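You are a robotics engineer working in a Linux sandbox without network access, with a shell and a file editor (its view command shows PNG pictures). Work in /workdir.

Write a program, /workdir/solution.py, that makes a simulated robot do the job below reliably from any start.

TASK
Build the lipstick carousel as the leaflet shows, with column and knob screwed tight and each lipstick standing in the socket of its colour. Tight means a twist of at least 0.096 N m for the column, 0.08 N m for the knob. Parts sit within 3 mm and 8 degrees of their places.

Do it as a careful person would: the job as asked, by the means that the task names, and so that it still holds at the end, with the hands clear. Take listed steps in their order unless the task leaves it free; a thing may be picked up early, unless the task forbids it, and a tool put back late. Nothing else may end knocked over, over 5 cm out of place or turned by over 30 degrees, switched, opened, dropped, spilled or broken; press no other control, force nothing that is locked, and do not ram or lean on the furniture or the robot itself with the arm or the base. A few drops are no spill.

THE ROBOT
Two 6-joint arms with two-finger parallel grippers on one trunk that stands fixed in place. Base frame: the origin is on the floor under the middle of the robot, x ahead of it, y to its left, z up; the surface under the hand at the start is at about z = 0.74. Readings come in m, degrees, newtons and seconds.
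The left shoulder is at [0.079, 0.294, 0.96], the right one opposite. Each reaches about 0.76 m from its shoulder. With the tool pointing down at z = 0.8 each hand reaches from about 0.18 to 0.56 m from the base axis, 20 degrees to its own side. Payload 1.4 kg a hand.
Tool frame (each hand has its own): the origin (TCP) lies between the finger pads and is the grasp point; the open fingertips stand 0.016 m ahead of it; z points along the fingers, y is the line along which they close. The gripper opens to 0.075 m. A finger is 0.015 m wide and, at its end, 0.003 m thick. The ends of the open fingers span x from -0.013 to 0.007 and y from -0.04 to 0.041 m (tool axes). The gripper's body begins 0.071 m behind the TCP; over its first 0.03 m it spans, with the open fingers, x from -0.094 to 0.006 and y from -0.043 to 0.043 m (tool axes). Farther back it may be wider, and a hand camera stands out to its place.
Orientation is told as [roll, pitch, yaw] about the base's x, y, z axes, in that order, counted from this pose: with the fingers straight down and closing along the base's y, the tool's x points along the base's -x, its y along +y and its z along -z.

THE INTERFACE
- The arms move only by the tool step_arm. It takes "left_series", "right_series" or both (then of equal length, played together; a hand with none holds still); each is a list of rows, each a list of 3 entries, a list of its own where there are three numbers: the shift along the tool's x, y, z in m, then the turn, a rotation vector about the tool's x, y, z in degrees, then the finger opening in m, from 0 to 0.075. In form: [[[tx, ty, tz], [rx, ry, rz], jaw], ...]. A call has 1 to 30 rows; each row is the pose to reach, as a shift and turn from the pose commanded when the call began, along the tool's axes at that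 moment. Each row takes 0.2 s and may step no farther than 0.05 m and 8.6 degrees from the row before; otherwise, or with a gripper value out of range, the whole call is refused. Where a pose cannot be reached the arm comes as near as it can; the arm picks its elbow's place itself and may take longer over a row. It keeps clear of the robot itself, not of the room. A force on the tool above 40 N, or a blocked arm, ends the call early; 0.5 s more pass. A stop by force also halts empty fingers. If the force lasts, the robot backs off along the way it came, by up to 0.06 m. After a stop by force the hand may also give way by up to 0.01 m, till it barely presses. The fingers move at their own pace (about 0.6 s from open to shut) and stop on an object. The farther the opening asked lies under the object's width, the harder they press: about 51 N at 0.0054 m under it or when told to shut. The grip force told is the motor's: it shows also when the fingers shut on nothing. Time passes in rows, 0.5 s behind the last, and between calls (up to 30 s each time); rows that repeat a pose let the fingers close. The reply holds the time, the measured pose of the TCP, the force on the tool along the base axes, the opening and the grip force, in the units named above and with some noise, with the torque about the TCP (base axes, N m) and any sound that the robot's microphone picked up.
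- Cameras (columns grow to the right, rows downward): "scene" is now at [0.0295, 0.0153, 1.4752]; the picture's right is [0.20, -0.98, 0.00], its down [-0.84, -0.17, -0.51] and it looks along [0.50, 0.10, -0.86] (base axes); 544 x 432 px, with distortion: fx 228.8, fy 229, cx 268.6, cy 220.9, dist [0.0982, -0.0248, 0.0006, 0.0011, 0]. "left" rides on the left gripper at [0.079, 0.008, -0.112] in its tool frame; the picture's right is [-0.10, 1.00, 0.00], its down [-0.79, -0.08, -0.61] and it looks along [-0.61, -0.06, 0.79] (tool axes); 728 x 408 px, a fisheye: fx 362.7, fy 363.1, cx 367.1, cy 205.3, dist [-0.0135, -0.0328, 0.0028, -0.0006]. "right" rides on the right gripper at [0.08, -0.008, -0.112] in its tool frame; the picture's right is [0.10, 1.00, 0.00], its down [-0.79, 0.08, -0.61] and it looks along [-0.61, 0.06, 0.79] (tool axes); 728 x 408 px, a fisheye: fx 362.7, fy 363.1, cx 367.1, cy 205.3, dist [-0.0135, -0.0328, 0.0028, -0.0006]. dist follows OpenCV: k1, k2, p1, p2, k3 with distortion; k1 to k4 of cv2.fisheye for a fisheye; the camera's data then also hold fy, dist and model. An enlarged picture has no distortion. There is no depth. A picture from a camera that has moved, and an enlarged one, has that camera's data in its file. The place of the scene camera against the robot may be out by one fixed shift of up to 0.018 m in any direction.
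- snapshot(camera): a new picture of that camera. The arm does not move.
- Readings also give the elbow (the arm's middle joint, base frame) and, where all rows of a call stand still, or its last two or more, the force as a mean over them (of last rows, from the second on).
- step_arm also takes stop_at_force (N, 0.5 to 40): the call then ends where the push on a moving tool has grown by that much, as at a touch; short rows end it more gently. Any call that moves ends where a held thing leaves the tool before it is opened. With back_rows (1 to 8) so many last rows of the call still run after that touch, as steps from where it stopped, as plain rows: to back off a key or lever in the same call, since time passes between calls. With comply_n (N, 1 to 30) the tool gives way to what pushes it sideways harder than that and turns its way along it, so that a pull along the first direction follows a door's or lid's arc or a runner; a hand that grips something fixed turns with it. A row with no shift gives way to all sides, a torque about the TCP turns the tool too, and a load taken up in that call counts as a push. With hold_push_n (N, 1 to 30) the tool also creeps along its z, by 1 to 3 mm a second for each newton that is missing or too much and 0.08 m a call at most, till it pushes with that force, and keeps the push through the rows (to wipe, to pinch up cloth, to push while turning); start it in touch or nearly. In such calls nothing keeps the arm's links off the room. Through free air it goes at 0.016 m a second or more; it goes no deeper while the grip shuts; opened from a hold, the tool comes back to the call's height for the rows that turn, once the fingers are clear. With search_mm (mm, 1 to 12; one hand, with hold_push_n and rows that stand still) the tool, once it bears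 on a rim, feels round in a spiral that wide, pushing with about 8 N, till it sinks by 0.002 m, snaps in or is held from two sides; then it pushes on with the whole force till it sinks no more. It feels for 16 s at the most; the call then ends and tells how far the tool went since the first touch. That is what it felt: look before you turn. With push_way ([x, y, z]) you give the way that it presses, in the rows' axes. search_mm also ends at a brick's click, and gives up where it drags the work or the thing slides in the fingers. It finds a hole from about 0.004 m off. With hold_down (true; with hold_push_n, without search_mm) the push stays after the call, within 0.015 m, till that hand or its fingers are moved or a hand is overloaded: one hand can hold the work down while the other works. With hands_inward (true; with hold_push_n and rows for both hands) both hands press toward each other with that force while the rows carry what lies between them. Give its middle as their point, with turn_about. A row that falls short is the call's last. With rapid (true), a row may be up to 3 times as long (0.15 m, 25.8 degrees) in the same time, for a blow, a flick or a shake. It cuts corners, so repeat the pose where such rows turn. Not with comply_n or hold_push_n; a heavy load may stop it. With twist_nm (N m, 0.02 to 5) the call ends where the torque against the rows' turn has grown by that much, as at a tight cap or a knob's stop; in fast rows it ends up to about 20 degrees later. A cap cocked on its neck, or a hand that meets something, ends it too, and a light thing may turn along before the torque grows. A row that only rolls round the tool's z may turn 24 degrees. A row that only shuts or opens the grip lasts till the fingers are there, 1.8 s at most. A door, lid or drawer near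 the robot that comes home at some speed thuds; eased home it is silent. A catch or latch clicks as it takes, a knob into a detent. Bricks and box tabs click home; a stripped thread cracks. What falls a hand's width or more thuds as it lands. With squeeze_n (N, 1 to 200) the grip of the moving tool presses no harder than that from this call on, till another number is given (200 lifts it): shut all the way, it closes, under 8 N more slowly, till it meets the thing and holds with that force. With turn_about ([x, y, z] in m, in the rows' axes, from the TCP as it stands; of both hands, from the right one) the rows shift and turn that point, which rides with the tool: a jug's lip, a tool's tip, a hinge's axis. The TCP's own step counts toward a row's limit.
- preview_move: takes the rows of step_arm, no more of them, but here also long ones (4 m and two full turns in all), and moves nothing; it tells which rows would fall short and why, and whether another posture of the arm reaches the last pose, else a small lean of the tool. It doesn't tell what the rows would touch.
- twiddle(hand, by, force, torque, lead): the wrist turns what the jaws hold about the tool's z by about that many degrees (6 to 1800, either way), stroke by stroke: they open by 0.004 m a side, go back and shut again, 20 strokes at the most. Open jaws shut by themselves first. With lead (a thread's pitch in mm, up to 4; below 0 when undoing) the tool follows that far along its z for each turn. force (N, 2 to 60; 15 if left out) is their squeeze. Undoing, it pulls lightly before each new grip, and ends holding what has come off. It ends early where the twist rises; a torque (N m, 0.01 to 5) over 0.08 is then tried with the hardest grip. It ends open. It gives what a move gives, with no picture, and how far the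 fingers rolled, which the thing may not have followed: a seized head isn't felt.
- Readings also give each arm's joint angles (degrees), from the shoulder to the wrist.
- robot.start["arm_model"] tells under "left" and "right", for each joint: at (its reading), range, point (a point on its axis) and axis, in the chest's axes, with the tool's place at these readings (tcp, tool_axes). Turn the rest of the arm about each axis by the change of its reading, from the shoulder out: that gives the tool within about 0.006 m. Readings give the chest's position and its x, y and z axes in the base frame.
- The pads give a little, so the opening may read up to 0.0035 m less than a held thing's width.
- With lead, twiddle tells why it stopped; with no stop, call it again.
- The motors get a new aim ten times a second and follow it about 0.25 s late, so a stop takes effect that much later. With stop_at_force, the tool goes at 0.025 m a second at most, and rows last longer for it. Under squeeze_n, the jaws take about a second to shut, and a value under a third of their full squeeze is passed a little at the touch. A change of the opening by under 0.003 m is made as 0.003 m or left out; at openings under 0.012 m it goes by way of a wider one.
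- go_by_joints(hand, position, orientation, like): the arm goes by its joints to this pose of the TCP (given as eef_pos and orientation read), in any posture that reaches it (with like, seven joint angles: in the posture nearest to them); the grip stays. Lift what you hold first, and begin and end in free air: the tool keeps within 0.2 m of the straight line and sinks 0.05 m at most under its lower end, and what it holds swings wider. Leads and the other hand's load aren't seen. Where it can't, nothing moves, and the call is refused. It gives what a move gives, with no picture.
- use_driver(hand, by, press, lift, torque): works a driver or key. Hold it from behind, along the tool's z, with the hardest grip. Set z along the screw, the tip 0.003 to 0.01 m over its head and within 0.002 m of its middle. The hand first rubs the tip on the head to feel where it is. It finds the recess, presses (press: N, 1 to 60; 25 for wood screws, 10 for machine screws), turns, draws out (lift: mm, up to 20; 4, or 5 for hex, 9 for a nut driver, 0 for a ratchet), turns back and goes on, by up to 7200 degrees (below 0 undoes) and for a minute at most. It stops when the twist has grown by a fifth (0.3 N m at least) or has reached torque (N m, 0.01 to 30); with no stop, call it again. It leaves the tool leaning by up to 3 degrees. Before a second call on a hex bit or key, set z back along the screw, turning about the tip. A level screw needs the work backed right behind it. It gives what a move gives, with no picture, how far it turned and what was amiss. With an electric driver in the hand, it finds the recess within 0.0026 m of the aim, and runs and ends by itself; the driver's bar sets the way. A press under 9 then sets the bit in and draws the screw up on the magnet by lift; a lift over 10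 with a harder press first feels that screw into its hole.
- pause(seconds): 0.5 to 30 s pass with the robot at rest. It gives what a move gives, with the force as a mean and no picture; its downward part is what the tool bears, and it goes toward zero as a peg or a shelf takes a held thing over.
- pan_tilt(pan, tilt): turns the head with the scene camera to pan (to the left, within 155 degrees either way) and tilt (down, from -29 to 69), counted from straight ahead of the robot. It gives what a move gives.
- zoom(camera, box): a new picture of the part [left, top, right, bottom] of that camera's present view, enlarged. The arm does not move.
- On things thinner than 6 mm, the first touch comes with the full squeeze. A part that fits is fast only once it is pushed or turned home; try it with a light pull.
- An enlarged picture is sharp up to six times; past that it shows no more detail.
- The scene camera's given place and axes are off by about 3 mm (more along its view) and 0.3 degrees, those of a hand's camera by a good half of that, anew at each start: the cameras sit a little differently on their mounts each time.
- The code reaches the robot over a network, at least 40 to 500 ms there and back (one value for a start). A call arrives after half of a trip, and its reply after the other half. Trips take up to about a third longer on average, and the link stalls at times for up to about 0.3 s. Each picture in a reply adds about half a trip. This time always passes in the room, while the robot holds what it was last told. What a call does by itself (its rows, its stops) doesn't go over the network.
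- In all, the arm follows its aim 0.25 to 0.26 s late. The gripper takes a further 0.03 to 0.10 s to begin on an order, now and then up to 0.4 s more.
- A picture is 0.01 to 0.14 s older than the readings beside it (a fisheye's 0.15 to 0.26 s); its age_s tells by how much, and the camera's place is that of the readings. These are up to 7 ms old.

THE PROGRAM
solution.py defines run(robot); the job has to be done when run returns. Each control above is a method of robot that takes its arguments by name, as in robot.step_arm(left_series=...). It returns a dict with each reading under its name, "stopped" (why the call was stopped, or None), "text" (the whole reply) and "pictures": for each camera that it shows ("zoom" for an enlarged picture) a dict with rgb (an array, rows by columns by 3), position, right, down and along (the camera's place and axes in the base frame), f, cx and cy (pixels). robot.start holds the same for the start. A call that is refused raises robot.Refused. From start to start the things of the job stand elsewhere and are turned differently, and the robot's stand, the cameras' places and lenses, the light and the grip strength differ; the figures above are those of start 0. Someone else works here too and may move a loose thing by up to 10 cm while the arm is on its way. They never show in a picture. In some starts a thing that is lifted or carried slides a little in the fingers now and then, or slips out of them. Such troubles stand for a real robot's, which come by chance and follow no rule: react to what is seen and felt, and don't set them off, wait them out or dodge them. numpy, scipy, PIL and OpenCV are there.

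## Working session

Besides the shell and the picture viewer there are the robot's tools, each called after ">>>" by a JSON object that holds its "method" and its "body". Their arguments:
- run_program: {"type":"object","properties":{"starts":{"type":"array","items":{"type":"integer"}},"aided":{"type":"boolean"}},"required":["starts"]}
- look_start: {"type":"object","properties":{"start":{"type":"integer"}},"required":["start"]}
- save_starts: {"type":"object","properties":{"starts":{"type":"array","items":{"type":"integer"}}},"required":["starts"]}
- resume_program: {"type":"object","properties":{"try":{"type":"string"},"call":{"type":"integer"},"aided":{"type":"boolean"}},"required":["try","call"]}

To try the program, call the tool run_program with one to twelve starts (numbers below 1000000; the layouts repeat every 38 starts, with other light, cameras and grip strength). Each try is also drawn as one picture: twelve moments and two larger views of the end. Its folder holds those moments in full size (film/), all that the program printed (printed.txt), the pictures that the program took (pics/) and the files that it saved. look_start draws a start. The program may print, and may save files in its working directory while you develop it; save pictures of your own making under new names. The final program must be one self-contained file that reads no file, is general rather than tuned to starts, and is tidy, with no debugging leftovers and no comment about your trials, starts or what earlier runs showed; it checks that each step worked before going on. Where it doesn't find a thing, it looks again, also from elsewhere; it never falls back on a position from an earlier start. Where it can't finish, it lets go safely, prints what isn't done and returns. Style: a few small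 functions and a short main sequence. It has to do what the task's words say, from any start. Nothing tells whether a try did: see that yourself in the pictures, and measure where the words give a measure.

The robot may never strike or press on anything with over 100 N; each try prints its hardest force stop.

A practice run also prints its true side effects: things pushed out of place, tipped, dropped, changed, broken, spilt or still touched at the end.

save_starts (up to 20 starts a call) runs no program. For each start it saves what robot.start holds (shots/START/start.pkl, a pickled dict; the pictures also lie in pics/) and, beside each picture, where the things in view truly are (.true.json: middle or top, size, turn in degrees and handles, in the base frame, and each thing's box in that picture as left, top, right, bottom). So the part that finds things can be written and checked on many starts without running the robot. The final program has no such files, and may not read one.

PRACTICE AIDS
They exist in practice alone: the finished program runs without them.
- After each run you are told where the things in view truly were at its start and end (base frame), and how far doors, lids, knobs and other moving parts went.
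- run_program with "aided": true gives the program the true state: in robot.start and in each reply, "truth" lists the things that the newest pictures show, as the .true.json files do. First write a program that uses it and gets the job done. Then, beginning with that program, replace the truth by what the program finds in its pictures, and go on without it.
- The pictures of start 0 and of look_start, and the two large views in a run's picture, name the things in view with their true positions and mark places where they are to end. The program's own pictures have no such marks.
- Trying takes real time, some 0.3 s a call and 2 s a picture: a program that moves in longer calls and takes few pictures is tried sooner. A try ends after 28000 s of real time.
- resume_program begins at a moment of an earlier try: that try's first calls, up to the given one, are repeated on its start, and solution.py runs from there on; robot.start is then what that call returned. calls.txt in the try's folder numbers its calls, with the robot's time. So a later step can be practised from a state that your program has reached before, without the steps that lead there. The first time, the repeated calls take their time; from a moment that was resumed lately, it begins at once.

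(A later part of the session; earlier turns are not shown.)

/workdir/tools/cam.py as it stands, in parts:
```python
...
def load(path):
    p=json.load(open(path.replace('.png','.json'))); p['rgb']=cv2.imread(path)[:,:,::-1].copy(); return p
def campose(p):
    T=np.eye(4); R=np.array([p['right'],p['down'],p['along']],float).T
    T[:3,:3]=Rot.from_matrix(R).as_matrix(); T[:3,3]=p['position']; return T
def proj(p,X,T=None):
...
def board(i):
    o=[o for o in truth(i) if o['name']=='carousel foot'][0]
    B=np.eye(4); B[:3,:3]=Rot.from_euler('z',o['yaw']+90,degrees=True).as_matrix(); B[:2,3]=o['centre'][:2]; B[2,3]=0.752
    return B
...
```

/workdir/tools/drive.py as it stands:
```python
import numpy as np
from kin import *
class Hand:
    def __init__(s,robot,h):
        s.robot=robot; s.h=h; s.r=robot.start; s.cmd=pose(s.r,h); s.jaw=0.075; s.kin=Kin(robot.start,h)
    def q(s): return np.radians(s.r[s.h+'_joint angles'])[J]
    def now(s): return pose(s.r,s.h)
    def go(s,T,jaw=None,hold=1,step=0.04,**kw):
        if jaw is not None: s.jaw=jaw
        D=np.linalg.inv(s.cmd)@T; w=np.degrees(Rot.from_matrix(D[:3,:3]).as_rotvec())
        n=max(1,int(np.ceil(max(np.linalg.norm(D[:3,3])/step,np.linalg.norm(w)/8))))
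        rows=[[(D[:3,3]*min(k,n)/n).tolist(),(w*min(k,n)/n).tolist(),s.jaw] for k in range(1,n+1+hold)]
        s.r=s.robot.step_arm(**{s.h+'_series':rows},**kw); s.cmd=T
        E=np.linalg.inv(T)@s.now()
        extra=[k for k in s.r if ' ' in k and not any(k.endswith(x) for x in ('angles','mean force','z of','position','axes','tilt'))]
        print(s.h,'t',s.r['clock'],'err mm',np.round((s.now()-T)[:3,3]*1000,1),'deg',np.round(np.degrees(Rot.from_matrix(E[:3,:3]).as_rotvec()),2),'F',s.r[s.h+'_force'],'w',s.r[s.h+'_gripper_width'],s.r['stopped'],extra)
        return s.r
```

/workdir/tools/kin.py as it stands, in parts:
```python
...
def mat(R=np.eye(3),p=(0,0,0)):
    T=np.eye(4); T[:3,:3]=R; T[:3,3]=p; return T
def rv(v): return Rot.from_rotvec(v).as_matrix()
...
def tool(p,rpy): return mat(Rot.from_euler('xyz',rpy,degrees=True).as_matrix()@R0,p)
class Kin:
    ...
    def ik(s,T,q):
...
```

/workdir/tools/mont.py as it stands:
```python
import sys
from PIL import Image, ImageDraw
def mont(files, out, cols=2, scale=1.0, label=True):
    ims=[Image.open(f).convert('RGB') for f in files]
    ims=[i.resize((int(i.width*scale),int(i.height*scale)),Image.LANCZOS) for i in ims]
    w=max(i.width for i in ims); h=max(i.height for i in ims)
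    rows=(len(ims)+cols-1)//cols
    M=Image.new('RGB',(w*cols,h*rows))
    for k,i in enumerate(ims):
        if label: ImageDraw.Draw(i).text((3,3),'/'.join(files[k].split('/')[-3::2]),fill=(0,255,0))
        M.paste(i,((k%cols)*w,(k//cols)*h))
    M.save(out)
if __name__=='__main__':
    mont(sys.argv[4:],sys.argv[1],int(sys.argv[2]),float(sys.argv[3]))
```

View /workdir/view/a.png

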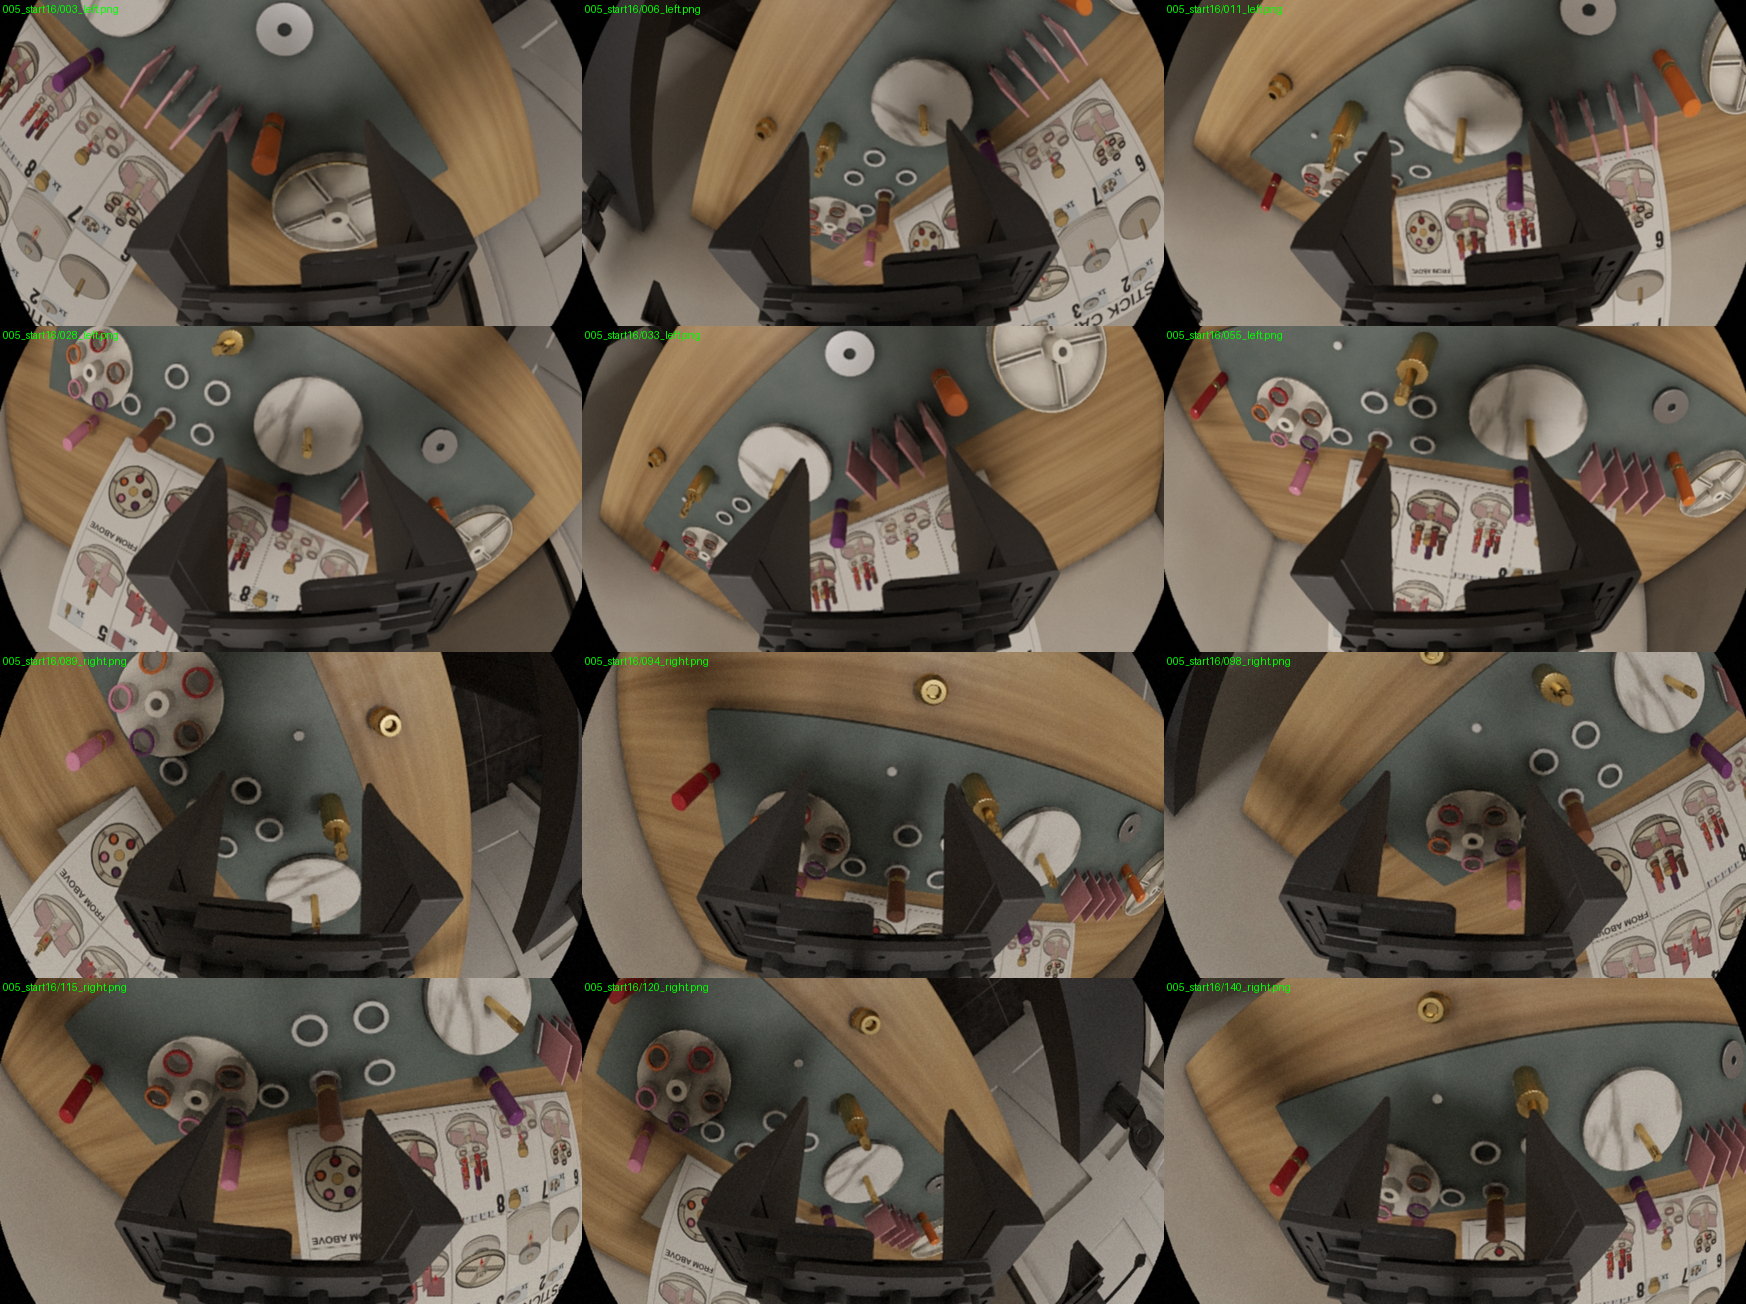

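```bash
cd /workdir; sed -i 's/^        print(s.h/        if s.verbose: print(s.h/; s/^class Hand:/class Hand:\n    verbose=False/' tools/drive.py; cat > solution.py <<'EOF'
import sys; sys.path.insert(0,'/workdir/tools')
import numpy as np, pickle
from drive import *
import cam
def run(robot):
    tr={}
    for o in robot.start['truth']: tr.setdefault(o['name'],[]).append(np.array(o['centre']))
    foot=tr['carousel foot'][0]
    H={h:Hand(robot,h) for h in ('left','right')}
    log=[]
    def shot(h,name,X,half):
        a=robot.snapshot(camera=h)['pictures'][h]
        u=cam.proj(a,X); s=half/np.linalg.norm(X-a['position'])*363+22
        b=[max(0,u[0]-s),max(0,u[1]-s),min(727,u[0]+s),min(407,u[1]+s)]
        z=robot.zoom(camera=h,box=[int(v) for v in b])['pictures']['zoom']
        log.append(dict(h=h,name=name,r={k:v for k,v in H[h].r.items() if k!='pictures'},cmd=H[h].cmd,pic=a,zoom=z))
    F=lambda x,y,z: np.array([foot[0]+x,foot[1]+y,0.752+z])
    jobs={'left':[('lower',tr['lower tier'][0],0.08),('lowerhub',tr['lower tier'][0],0.02),('rack',F(0.048,0.133,0.02),0.06),('ring',tr['bearing ring'][0],0.025),('foot',F(0,0,0.03),0.06),('post',F(0,0,0.05),0.015)],
          'right':[('upper',tr['upper tier'][0],0.06),('rings',F(0.04,-0.134,0),0.05),('column',tr['column'][0],0.045),('knob',tr['knob'][0],0.015),('lip',min(tr['lipstick'],key=lambda p:p[1]),0.04),('peg',F(-0.062,-0.19,0),0.015)]}
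    for h,sg in (('left',1),('right',-1)):
        o='right' if h=='left' else 'left'
        H[o].go(tool([0.28,-sg*0.3+(0.1 if o=='left' else 0.05),1.0],[0,0,0]))
        for name,X,half in jobs[h]:
            for pitch,z in ((0,0.86),(-35,0.855)):
                yaw=np.degrees(np.arctan2(X[1]-sg*0.3,X[0]-0.06))*0.6
                T=tool([0,0,z],[0,pitch,yaw]); c=(T@[0.079,0.008*sg,-0.112,1])[:3]
                ang=np.radians(38-pitch-(17 if half>0.05 else 12)); d=(c[2]-X[2])*np.tan(ang)
                T[:2,3]=X[:2]-d*np.array([np.cos(np.radians(yaw)),np.sin(np.radians(yaw))])-c[:2]
                q,e=H[h].kin.ik(T,H[h].q())
                if e>1e-3 or T[0,3]<0.24: print('skip',name,pitch,e,T[:3,3]); continue
                H[h].go(T,hold=2); shot(h,name,X,half)
    pickle.dump(dict(log=log,start=robot.start),open('log.pkl','wb'))
EOF
```

```text
(no output)
```

>>> {"method": "run_program", "body": {"starts": [16], "aided": true}}

```text
start 16: the program ran to its end; ended at 72 s after 59 calls; force stops 0; side effects: none; picture: runs/006_start16/film.png
truly, at the start (base frame, m): bearing ring middle [0.42, 0.291, 0.756], turned -169.0 degrees; lower tier middle [0.517, 0.482, 0.767], turned 81.0 degrees; divider middle [0.528, 0.318, 0.782], turned 0.0 degrees; divider middle [0.528, 0.288, 0.782], turned 0.0 degrees; divider middle [0.528, 0.258, 0.782], turned 0.0 degrees; divider middle [0.528, 0.228, 0.782], turned 0.0 degrees; upper tier middle [0.516, -0.138, 0.764], turned -94.0 degrees; lipstick middle [0.45, -0.245, 0.788], turned 127.0 degrees; lipstick middle [0.493, 0.351, 0.788], turned -180.0 degrees; lipstick middle [0.608, -0.143, 0.776], turned -125.0 degrees; lipstick middle [0.575, 0.156, 0.788], turned 90.0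 degrees; lipstick middle [0.546, -0.02, 0.788], turned -90.0 degrees; column middle [0.418, 0.032, 0.795], turned -90.0 degrees; knob middle [0.337, -0.03, 0.754], turned -111.0 degrees; carousel foot middle [0.48, 0.14, 0.785], turned -90.0 degrees; carousel board middle [0.48, 0.14, 0.752], turned -90.0 degrees
truly, at the end (base frame, m): bearing ring middle [0.42, 0.291, 0.756], turned -169.0 degrees; lower tier middle [0.517, 0.482, 0.767], turned 81.0 degrees; divider middle [0.528, 0.318, 0.782], turned 0.0 degrees; divider middle [0.528, 0.288, 0.782], turned 0.0 degrees; divider middle [0.528, 0.258, 0.782], turned 0.0 degrees; divider middle [0.528, 0.228, 0.782], turned 0.0 degrees; upper tier middle [0.516, -0.138, 0.764], turned -94.0 degrees; lipstick middle [0.45, -0.245, 0.788], turned 127.0 degrees; lipstick middle [0.493, 0.351, 0.788], turned -180.0 degrees; lipstick middle [0.608, -0.143, 0.776], turned -125.0 degrees; lipstick middle [0.575, 0.156, 0.788], turned 90.0 degrees; lipstick middle [0.546, -0.02, 0.788], turned -90.0 degrees; column middle [0.418, 0.032, 0.795], turned -90.0 degrees; knob middle [0.337, -0.03, 0.754], turned -111.0 degrees; carousel foot middle [0.48, 0.14, 0.785], turned -90.0 degrees; carousel board middle [0.48, 0.14, 0.752], turned -90.0 degrees
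truly, parts that move: bathroom door turns from 0 (shut) to 100 (open) degrees: 0 at the start, 0 to 0 on the way, 0 at the end
skip lower 0 0.0554622824671472 [0.51910349 0.47427536 0.86      ]
skip upper 0 0.058964968383752155 [ 0.51354684 -0.13033881  0.86      ]
skip rings 0 0.04782366173872273 [0.49067636 0.00374608 0.86      ]
skip column 0 0.05912818441413688 [0.40792666 0.03602955 0.86      ]
skip knob -35 1.925423310172936e-07 [ 0.21086169 -0.08411163  0.855     ]
```

```bash
cd /workdir; d=$(ls -d runs/*start16 | tail -1); echo $d; ls $d/pics/*zoom.png | wc -l; f=($(ls $d/pics/*zoom.png)); python3 tools/mont.py view/a.png 3 0.8 ${f[@]:0:6};  python3 tools/mont.py view/b.png 3 0.8 ${f[@]:6:6}; python3 tools/mont.py view/c.png 3 0.8 ${f[@]:12:6}; python3 tools/mont.py view/d.png 3 0.8 ${f[@]:18:6}
```

```text
runs/006_start16
19
```

View /workdir/view/a.png

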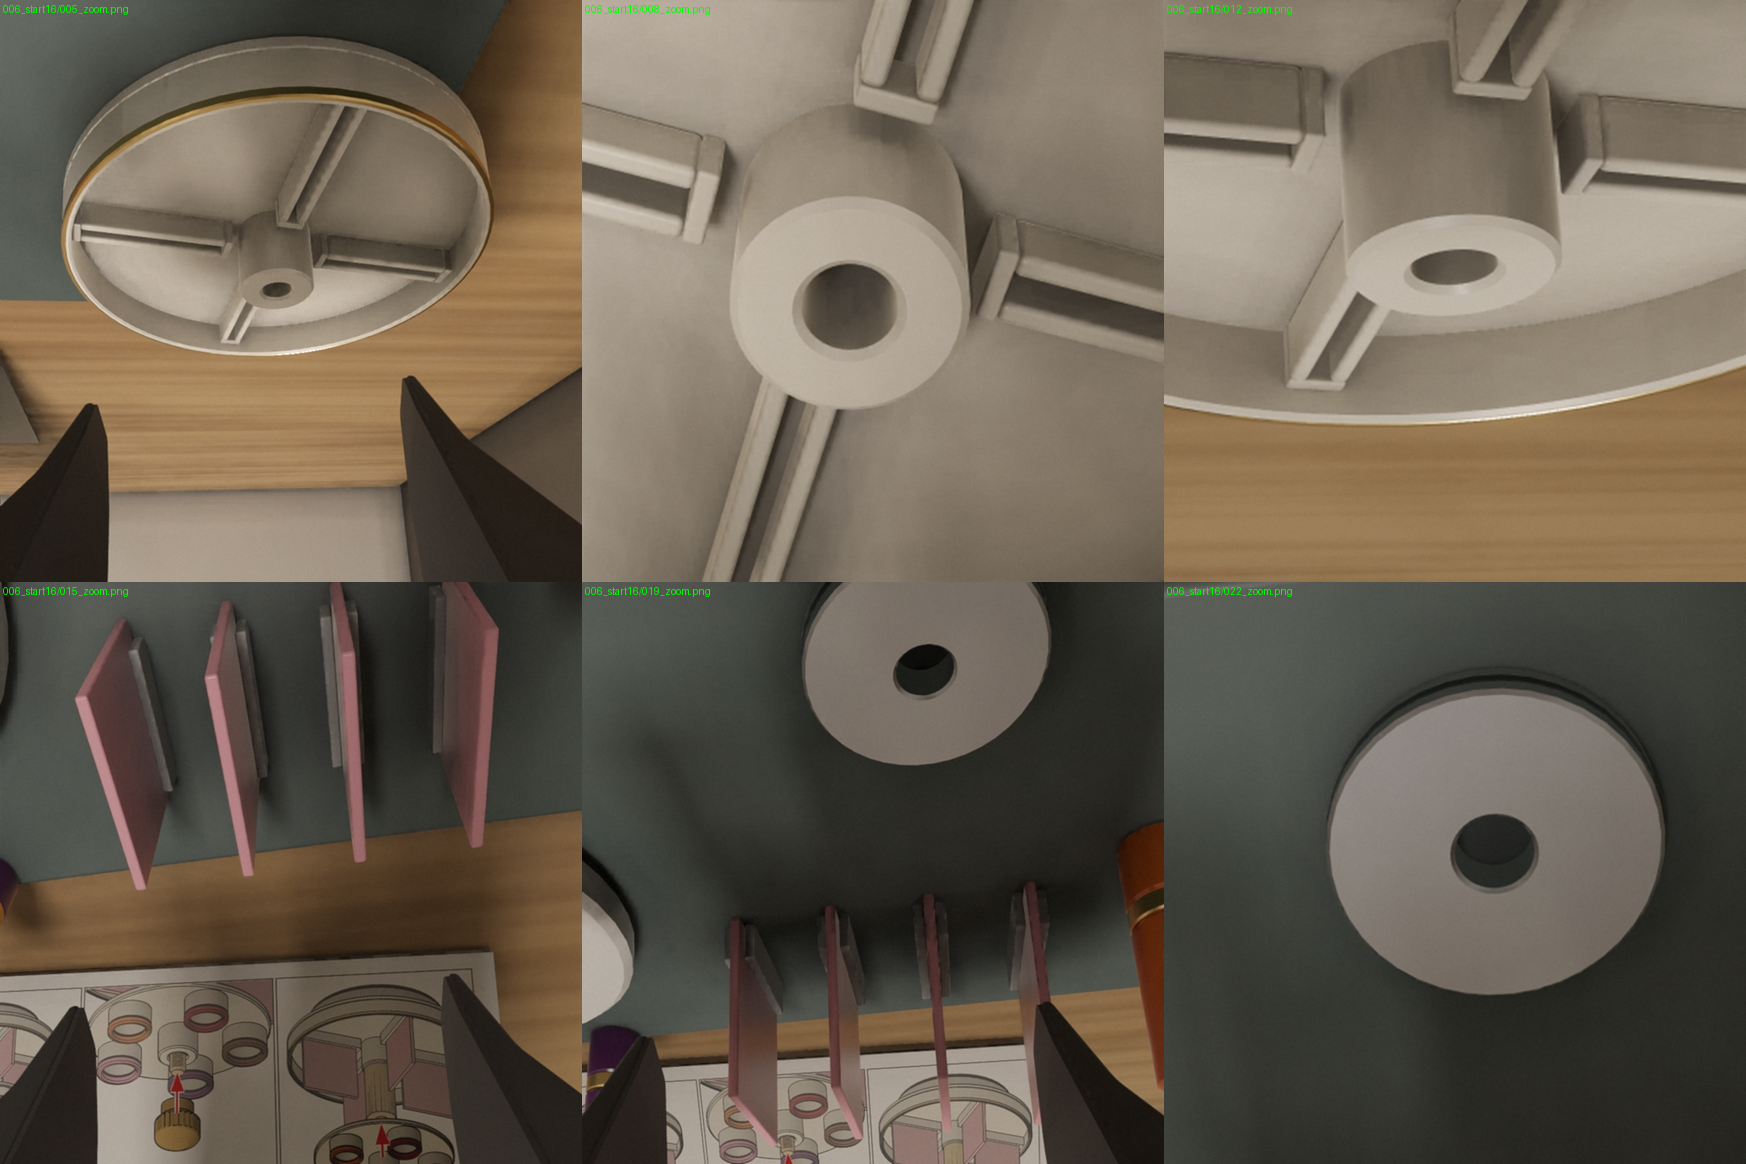

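View /workdir/view/b.png

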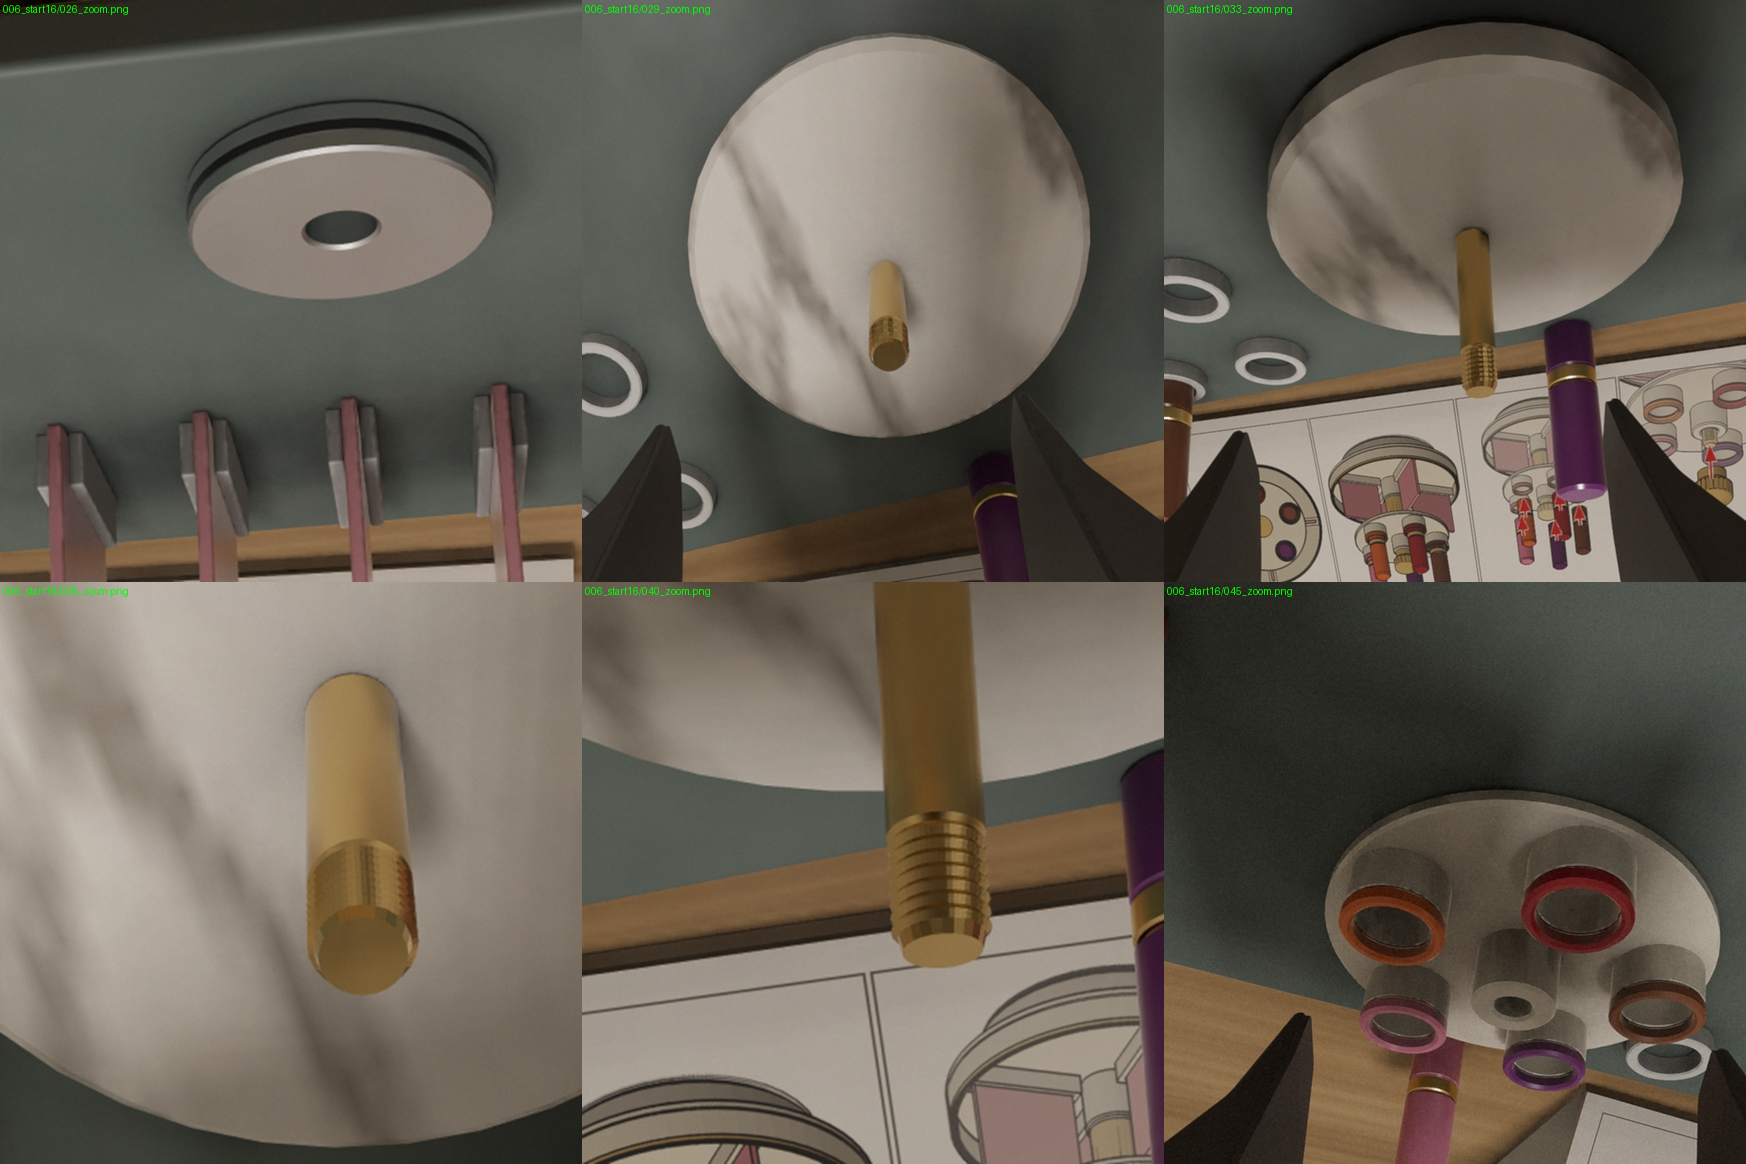

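View /workdir/view/c.png

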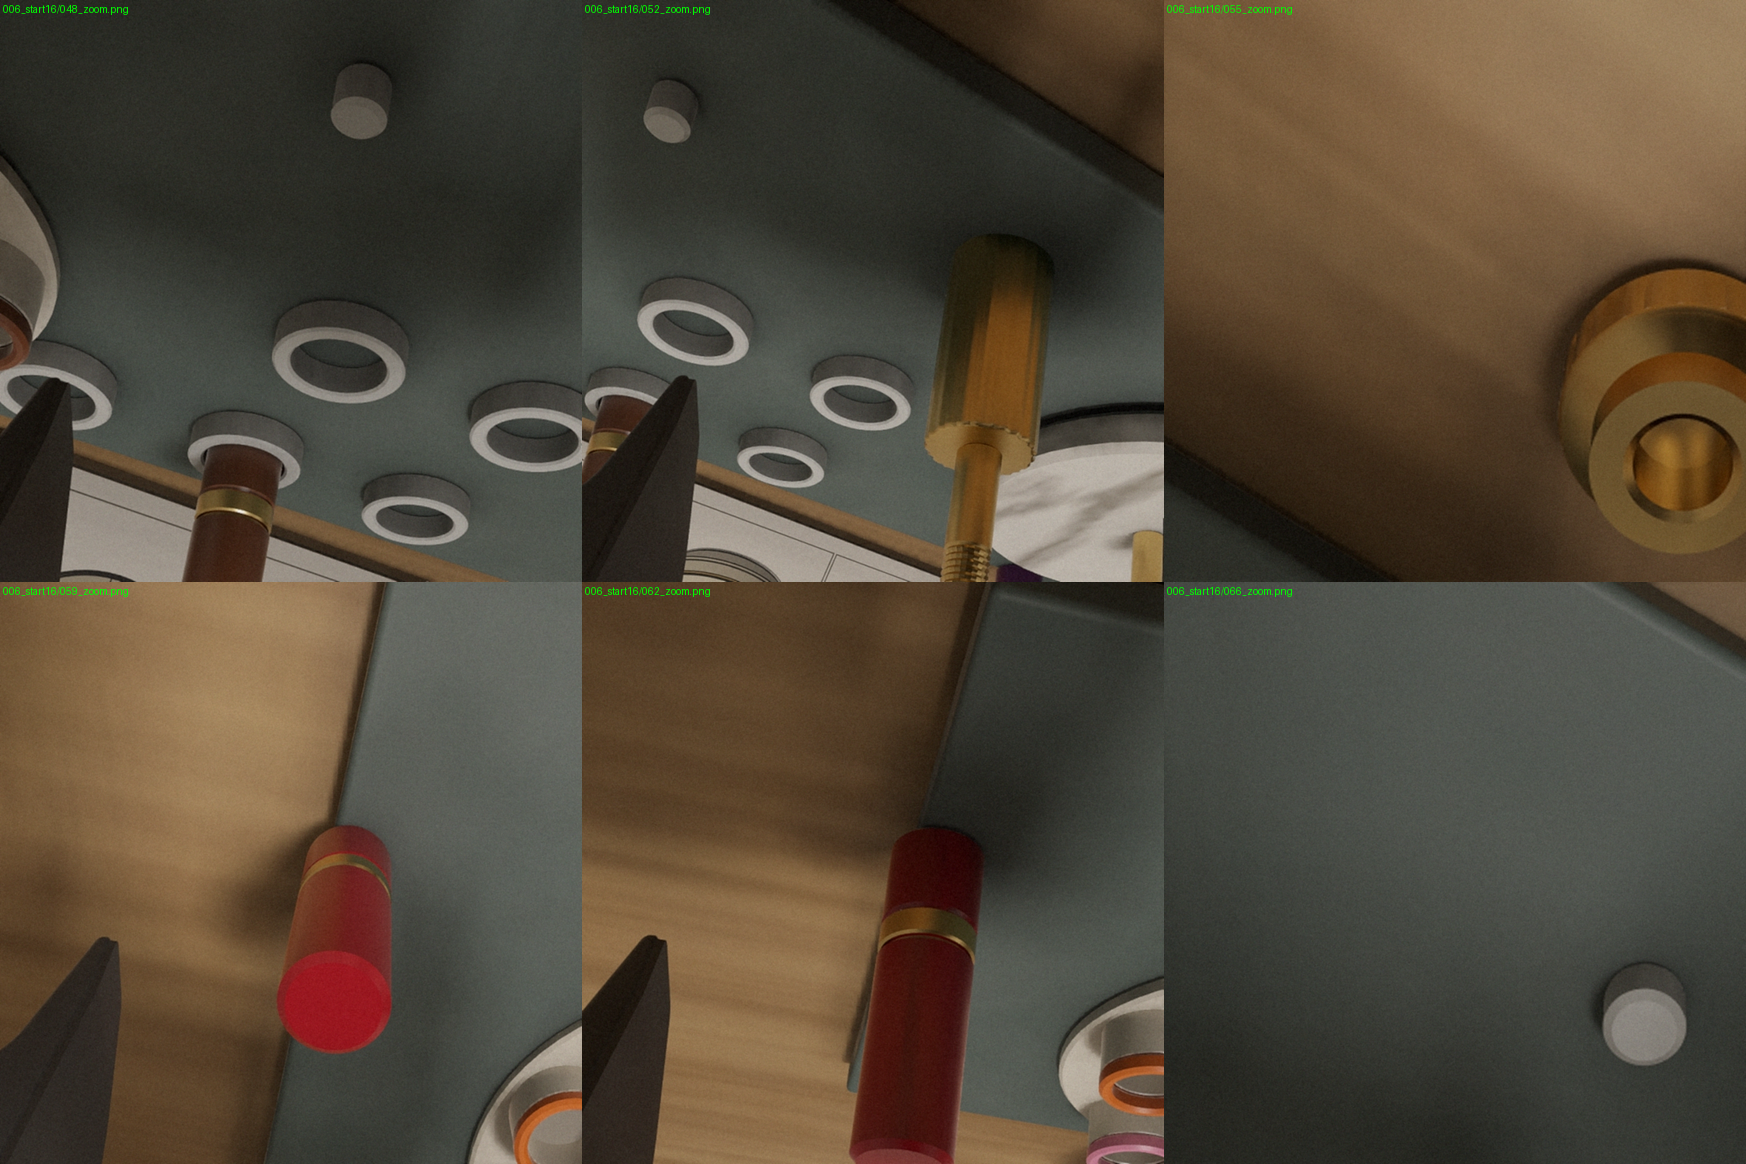

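View /workdir/view/d.png

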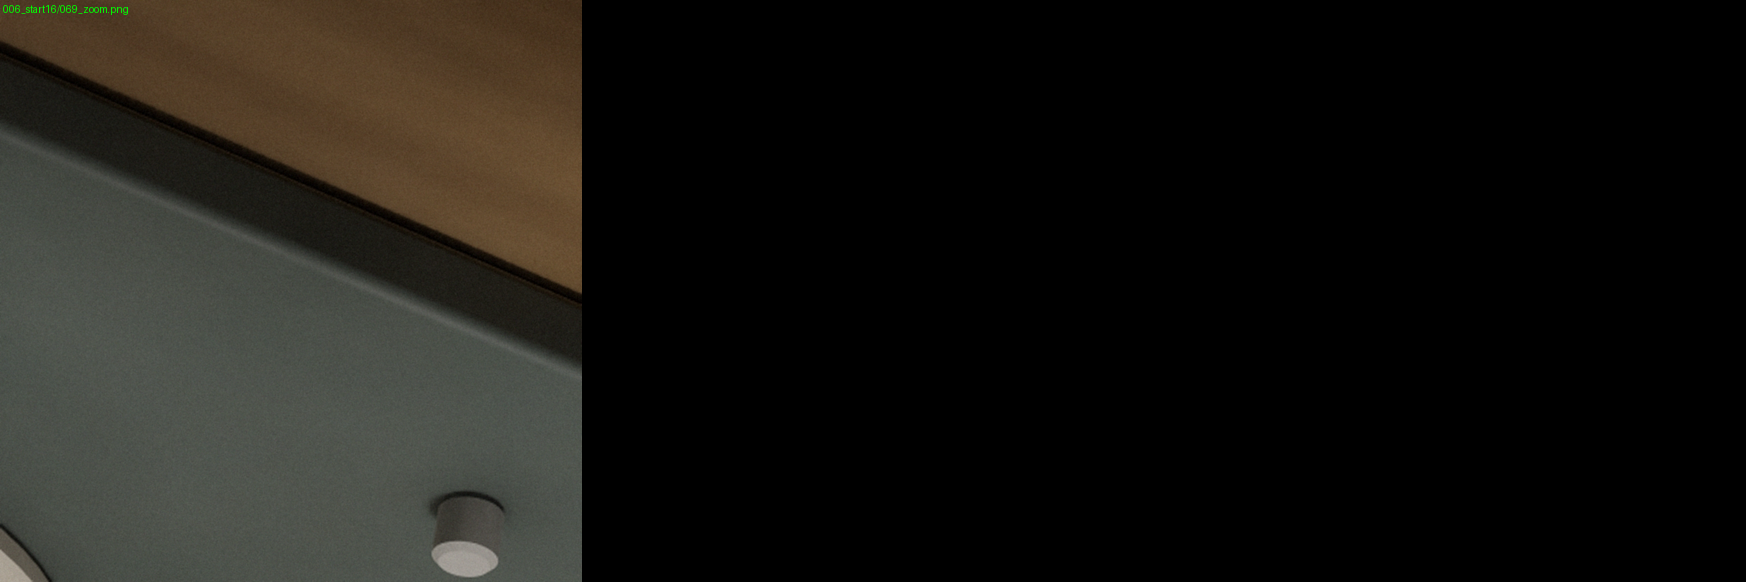

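```bash
cd /workdir
cat > tools/ba.py <<'EOF'
import numpy as np, cv2, pickle
from cam import *; from kin import *
from scipy.ndimage import map_coordinates
from scipy.optimize import least_squares
G=dict(bx=0.1,by=0.39,fr=0.06,fz=0.010,rx1=0.066,rx2=0.014,ry1=-0.108,rdy=-0.052,ro=0.0145,ri=0.011,rz=0.008,px=-0.062,py1=-0.108,py2=-0.19,pr=0.0042,pz=0.008,tx=-0.23,postr=0.005,bz=-0.001)
BR=np.array([-1,-1,-1])/1.7; WOOD=np.array([2.5,-1.5,-1.0])
def samples(g,C):
    P=[];O=[];Q=[];K=[]
    def rim(x,y,r,z,n,cue,name,sg=1):
        a=np.arange(n)*2*np.pi/n; o=np.c_[np.cos(a),np.sin(a),0*a]
        P.append([x,y,z]+r*o); O.append(sg*o); Q.append(np.tile(cue,(n,1))); K.extend([name]*n)
    def line(p,q,o,n,cue,name):
        t=(np.arange(n)[:,None]+.5)/n; P.append(np.array(p)*(1-t)+np.array(q)*t); O.append(np.tile(o,(n,1))*1.); Q.append(np.tile(cue,(n,1))); K.extend([name]*n)
    for s in (-1,1):
        z=-0.012 if s*C[0]>0.1 else g['bz']
        line([s*g['bx'],-g['by'],z],[s*g['bx'],g['by'],z],[s,0,0],130,WOOD,'bnear' if z<-0.01 else 'bfar')
        z=-0.012 if s*C[1]>0.39 else g['bz']
        line([-g['bx'],s*g['by'],z],[g['bx'],s*g['by'],z],[0,s,0],30,WOOD,'bend')
    line([g['tx'],-0.58,-0.012],[g['tx'],0.58,-0.012],[-1,0,0],80,-WOOD*0.3+BR*0.7,'table')
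    rim(0,0,g['fr'],g['fz'],120,BR,'foot')
    for x,k in ((g['rx1'],0),(g['rx1'],1),(g['rx1'],2),(g['rx2'],0),(g['rx2'],1)):
        rim(x,g['ry1']+k*g['rdy'],g['ro'],g['rz'],30,BR,'ro'); rim(x,g['ry1']+k*g['rdy'],g['ri'],g['rz'],24,BR,'ri',-1)
    for y in (g['py1'],g['py2']): rim(g['px'],y,g['pr'],g['pz'],12,BR,'peg')
    return np.vstack(P),np.vstack(O),np.vstack(Q),np.array(K)
def gmask(p,h):
    m=np.zeros(p['rgb'].shape[:2],np.uint8)
    if p.get('model')!='fisheye': return m
    poly=np.array([[268,150],[290,200],[292,345],[370,345],[370,312],[450,305],[446,170],[460,135],[520,225],[610,300],[585,408],[160,408],[148,305],[200,240]])
    if h=='right': poly=poly*[-1,1]+[734,0]
    cv2.fillPoly(m,[poly.astype(np.int32)],1); m=cv2.dilate(m,np.ones((13,13),np.uint8))
    yy,xx=np.mgrid[:408,:728]; m[np.hypot(xx-367,yy-205)>352]=1
    return m
def measure(p,T,P,O,Q,R,mask,minr=0.03):
    u=proj(p,P,T); t=proj(p,P+1e-4*np.cross([0,0,1],O),T)-u; o=proj(p,P+1e-4*O,T)-u
    n=np.c_[t[:,1],-t[:,0]]; n/=np.linalg.norm(n,axis=1,keepdims=True)+1e-12; n*=np.sign((n*o).sum(1))[:,None]
    H,W=mask.shape; c=(P-T[:3,3])@T[:3,2]
    ok=(u[:,0]>3)&(u[:,0]<W-4)&(u[:,1]>3)&(u[:,1]<H-4)&(c>0.02)
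    ok[ok]=mask[u[ok,1].astype(int),u[ok,0].astype(int)]==0
    s=np.arange(-R-1,R+1.01,0.5); im=p['rgb'].astype(np.float32)
    tt=np.c_[-n[:,1],n[:,0]]; prof=0
    for k in (-1,0,1):
        xy=(u[:,None]+s[None,:,None]*n[:,None]+k*tt[:,None]).astype(np.float32); prof=prof+cv2.remap(im,xy[...,0],xy[...,1],cv2.INTER_CUBIC,borderMode=cv2.BORDER_REPLICATE)/3
    gr=((prof[:,2:]-prof[:,:-2])*Q[:,None]).sum(2)/(prof.mean((1,2))[:,None]+10); s=s[1:-1]
    sc=gr*np.exp(-0.5*(s/R)**2); i=np.clip(sc.argmax(1),1,len(s)-2); a=np.arange(len(i))
    l,m,r=gr[a,i-1],gr[a,i],gr[a,i+1]; d=s[i]+0.25*np.clip((l-r)/np.minimum(l-2*m+r,-1e-9),-2,2)
    ok&=(m>minr)&(m>=l)&(m>=r)
    return ok,u+d[:,None]*n,n,d
def step(T,x): return T@mat(rv(x[:3]),x[3:])
def classes(p):
    im=cv2.GaussianBlur(p['rgb'].astype(np.float32),(0,0),1.5)+4
    return np.log(im[...,0]/im[...,1])
def coarse(p,T,mask):
    rg=classes(p); x,y=np.meshgrid(np.arange(-0.155,0.16,0.01),np.arange(-0.455,0.46,0.01)); X=np.c_[x.ravel(),y.ravel(),0*x.ravel()]
    ins=(abs(X[:,0])<0.1)&(abs(X[:,1])<0.39); foot=np.hypot(X[:,0],X[:,1])<0.06
    X[~ins,2]=-0.012; w=np.where(ins,1.,-1.); w[foot]=-0.5
    green=np.clip((0.0-rg)/0.05,-1,1); green[mask>0]=0
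    best=None
    for sp,ce in ((0.025,None),(0.008,1)):
        c0=np.zeros(3) if best is None else best[1]
        for d in np.stack(np.meshgrid(*[np.arange(-3,4)]*3),-1).reshape(-1,3)*sp+c0:
            u=proj(p,X,step(T,np.r_[d,0,0,0])).astype(np.float32)
            s=(cv2.remap(green,u[None,:,0],u[None,:,1],cv2.INTER_LINEAR)[0]*w).sum()
            if best is None or s>best[0]: best=(s,d)
    return step(T,np.r_[best[1],0,0,0])
def refine(p,T,mask,g=G,Rs=(10,7,5,3,2,2),T0=None):
    for R in Rs:
        P,O,Q,K=samples(g,T[:3,3]); ok,u,n,d=measure(p,T,P,O,Q,R,mask)
        f=lambda x: np.r_[((proj(p,P[ok],step(T,x))-u[ok])*n[ok]).sum(1),x[3:]/0.01*(R/2),x[:3]/0.05]
        s=least_squares(f,np.zeros(6),loss='cauchy',f_scale=R/6,x_scale=[.01]*3+[.003]*3,max_nfev=10); T=step(T,s.x)
    return T,(ok,u,n,s.fun[:-6],K)
def draw(p,T,g=G,sc=2):
    im=cv2.resize(p['rgb'],None,fx=sc,fy=sc,interpolation=cv2.INTER_CUBIC); P=samples(g,T[:3,3])[0]
    P=P[(P-T[:3,3])@T[:3,2]>0.01]
    for u in proj(p,P,T): cv2.circle(im,tuple(np.round((u+0.5)*sc-0.5).astype(int).tolist()),1,(0,255,0),-1)
    return im
EOF
cat > /tmp/t1.py <<'EOF'
import sys; sys.path.insert(0,'/workdir/tools')
from ba import *
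import time
for run,st in (('005_start16',16),('005_start10',10),('006_start16',16)):
    L=pickle.load(open(f'/workdir/runs/{run}/log.pkl','rb')); Bi=np.linalg.inv(board(st)); prev={}
    for k,e in enumerate(L['log']):
        p=e['pic']; T0=Bi@campose(p); m=gmask(p,e['h'])
        T=coarse(p,T0,m); T,(ok,u,n,res,K)=refine(p,T,m)
        e['T']=T; e['T0']=T0; D=np.linalg.inv(T0)@T
        e['n']=int((abs(res)<0.5).sum())
        if k%4==0: print(run,k,e['h'],ok.sum(),e['n'],np.round(np.median(abs(res)),2),np.round(np.degrees(Rot.from_matrix(T[:3,:3]@T0[:3,:3].T).as_rotvec()),2),np.round((T-T0)[:3,3]*1000,1))
    pickle.dump(L,open(f'/workdir/runs/{run}/log2.pkl','wb'))
    if st==10: cv2.imwrite('/workdir/view/a.png',np.vstack([np.hstack([draw(L['log'][k]['pic'],L['log'][k]['T'],sc=1) for k in r]) for r in ((0,4),(36,44),(50,60))])[:,:,::-1])
EOF
time python3 /tmp/t1.py
```

```text
005_start16 0 left 111 102 0.12 [-1.1  -3.58 -1.11] [-8.9  1.8  1.9]
005_start16 4 left 239 194 0.16 [-2.86 -2.32 -0.98] [-7.2  2.2  7. ]
005_start16 8 left 58 56 0.13 [-1.76 -2.37 -1.46] [-5.6  3.9  5.6]
005_start16 12 left 255 203 0.14 [-2.58 -3.06 -0.87] [-5.4 10.3 -2.3]
005_start16 16 left 337 230 0.24 [-3.06 -2.38 -1.04] [-12.8   0.5  -3.6]
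005_start16 20 left 116 98 0.16 [-1.84 -3.34 -0.86] [-7.8  5.4  3. ]
005_start16 24 left 274 194 0.22 [-3.43 -2.8  -1.13] [-11.    5.3  -5. ]
005_start16 28 left 299 213 0.21 [-2.65 -3.67 -1.15] [-7.3  8.4 -3.8]
005_start16 32 left 253 203 0.15 [-2.75 -3.44 -0.79] [-8.3  8.  -3.7]
005_start16 36 right 324 160 0.52 [-1.21  0.26  3.08] [-4.9 -4.9  3.2]
005_start16 40 right 291 148 0.49 [-2.13 -1.62  1.65] [ -2.6  -3.4 -18. ]
005_start16 44 right 293 181 0.38 [-5.25  2.13  1.78] [-2.1 -2.2 -8.6]
005_start16 48 right 322 209 0.35 [-5.8   3.07  1.73] [ 5.1 -6.4 -8.9]
005_start16 52 right 242 101 0.59 [-6.04  6.11  1.01] [17.4  9.7 11.8]
005_start16 56 right 337 193 0.43 [-5.71  2.55  1.58] [ 6.1 -5.6 -2.8]
005_start16 60 right 337 190 0.42 [-5.21  2.75  1.62] [  1.6 -11.5  -2.3]
005_start16 64 right 316 165 0.47 [-1.39  4.62  3.06] [12.5 -2.9 10.6]
005_start10 0 left 107 100 0.15 [ 0.98  3.33 -1.66] [ 1.8 -2.7  3.6]
005_start10 4 left 247 183 0.21 [ 1.98  2.85 -1.74] [ 0.4 -0.4  1.1]
005_start10 8 left 74 70 0.11 [ 1.35  5.94 -1.18] [ 11.7 -35.2   7.2]
005_start10 12 left 272 232 0.1 [ 1.02  2.82 -1.52] [7.2 7.  8.2]
005_start10 16 left 213 138 0.29 [ 2.15  1.94 -1.8 ] [-3.3 -3.   4.5]
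005_start10 20 left 347 256 0.19 [ 1.92  2.33 -1.74] [8.8 3.9 7.1]
005_start10 24 left 356 272 0.19 [ 1.4   2.25 -1.58] [1.7 6.6 7.4]
005_start10 28 left 283 241 0.11 [ 1.43  2.72 -1.73] [8.5 5.7 7. ]
005_start10 32 left 331 240 0.26 [ 1.58  2.54 -1.56] [-0.4  2.6  3.4]
005_start10 36 right 315 211 0.33 [-3.09  0.91 -0.18] [7.8 3.3 4.4]
005_start10 40 right 220 139 0.3 [ 2.31 -3.37  3.54] [-20.3   7.6  -9.1]
005_start10 44 right 351 209 0.4 [-3.46  0.18 -0.37] [ 4.9  0.7 -8. ]
005_start10 48 right 274 204 0.22 [-3.1   0.66 -0.15] [6.5 4.3 4.4]
005_start10 52 right 284 179 0.35 [-2.48 -0.47  0.11] [ 5.9 -2.3 -4.7]
005_start10 56 right 385 242 0.37 [-3.25 -0.78 -0.57] [ 0.3  2.8 -7.8]
005_start10 60 right 253 147 0.43 [-2.63 -0.45 -1.08] [-0.1  0.1 -8.8]
005_start10 64 right 186 121 0.26 [4.   0.54 1.1 ] [ 3.8 10.2  6.1]
006_start16 0 left 21 13 0.34 [-3.64 -2.51  7.16] [-0.4 -4.3 -4.1]
006_start16 4 left 116 56 0.56 [-0.18  2.1   2.24] [-0.2  1.4  0.5]
006_start16 8 left 303 188 0.34 [-2.25 -3.35 -2.05] [-8.7  4.1 -4.4]
006_start16 12 right 300 141 0.53 [-5.04  4.96  1.93] [ 7.9  0.8 10.9]
006_start16 16 right 349 170 0.51 [-4.49  4.26  0.19] [-2.1 -1.5  1.7]
real	0m28.895s
user	0m28.062s
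sys	0m0.850s
```

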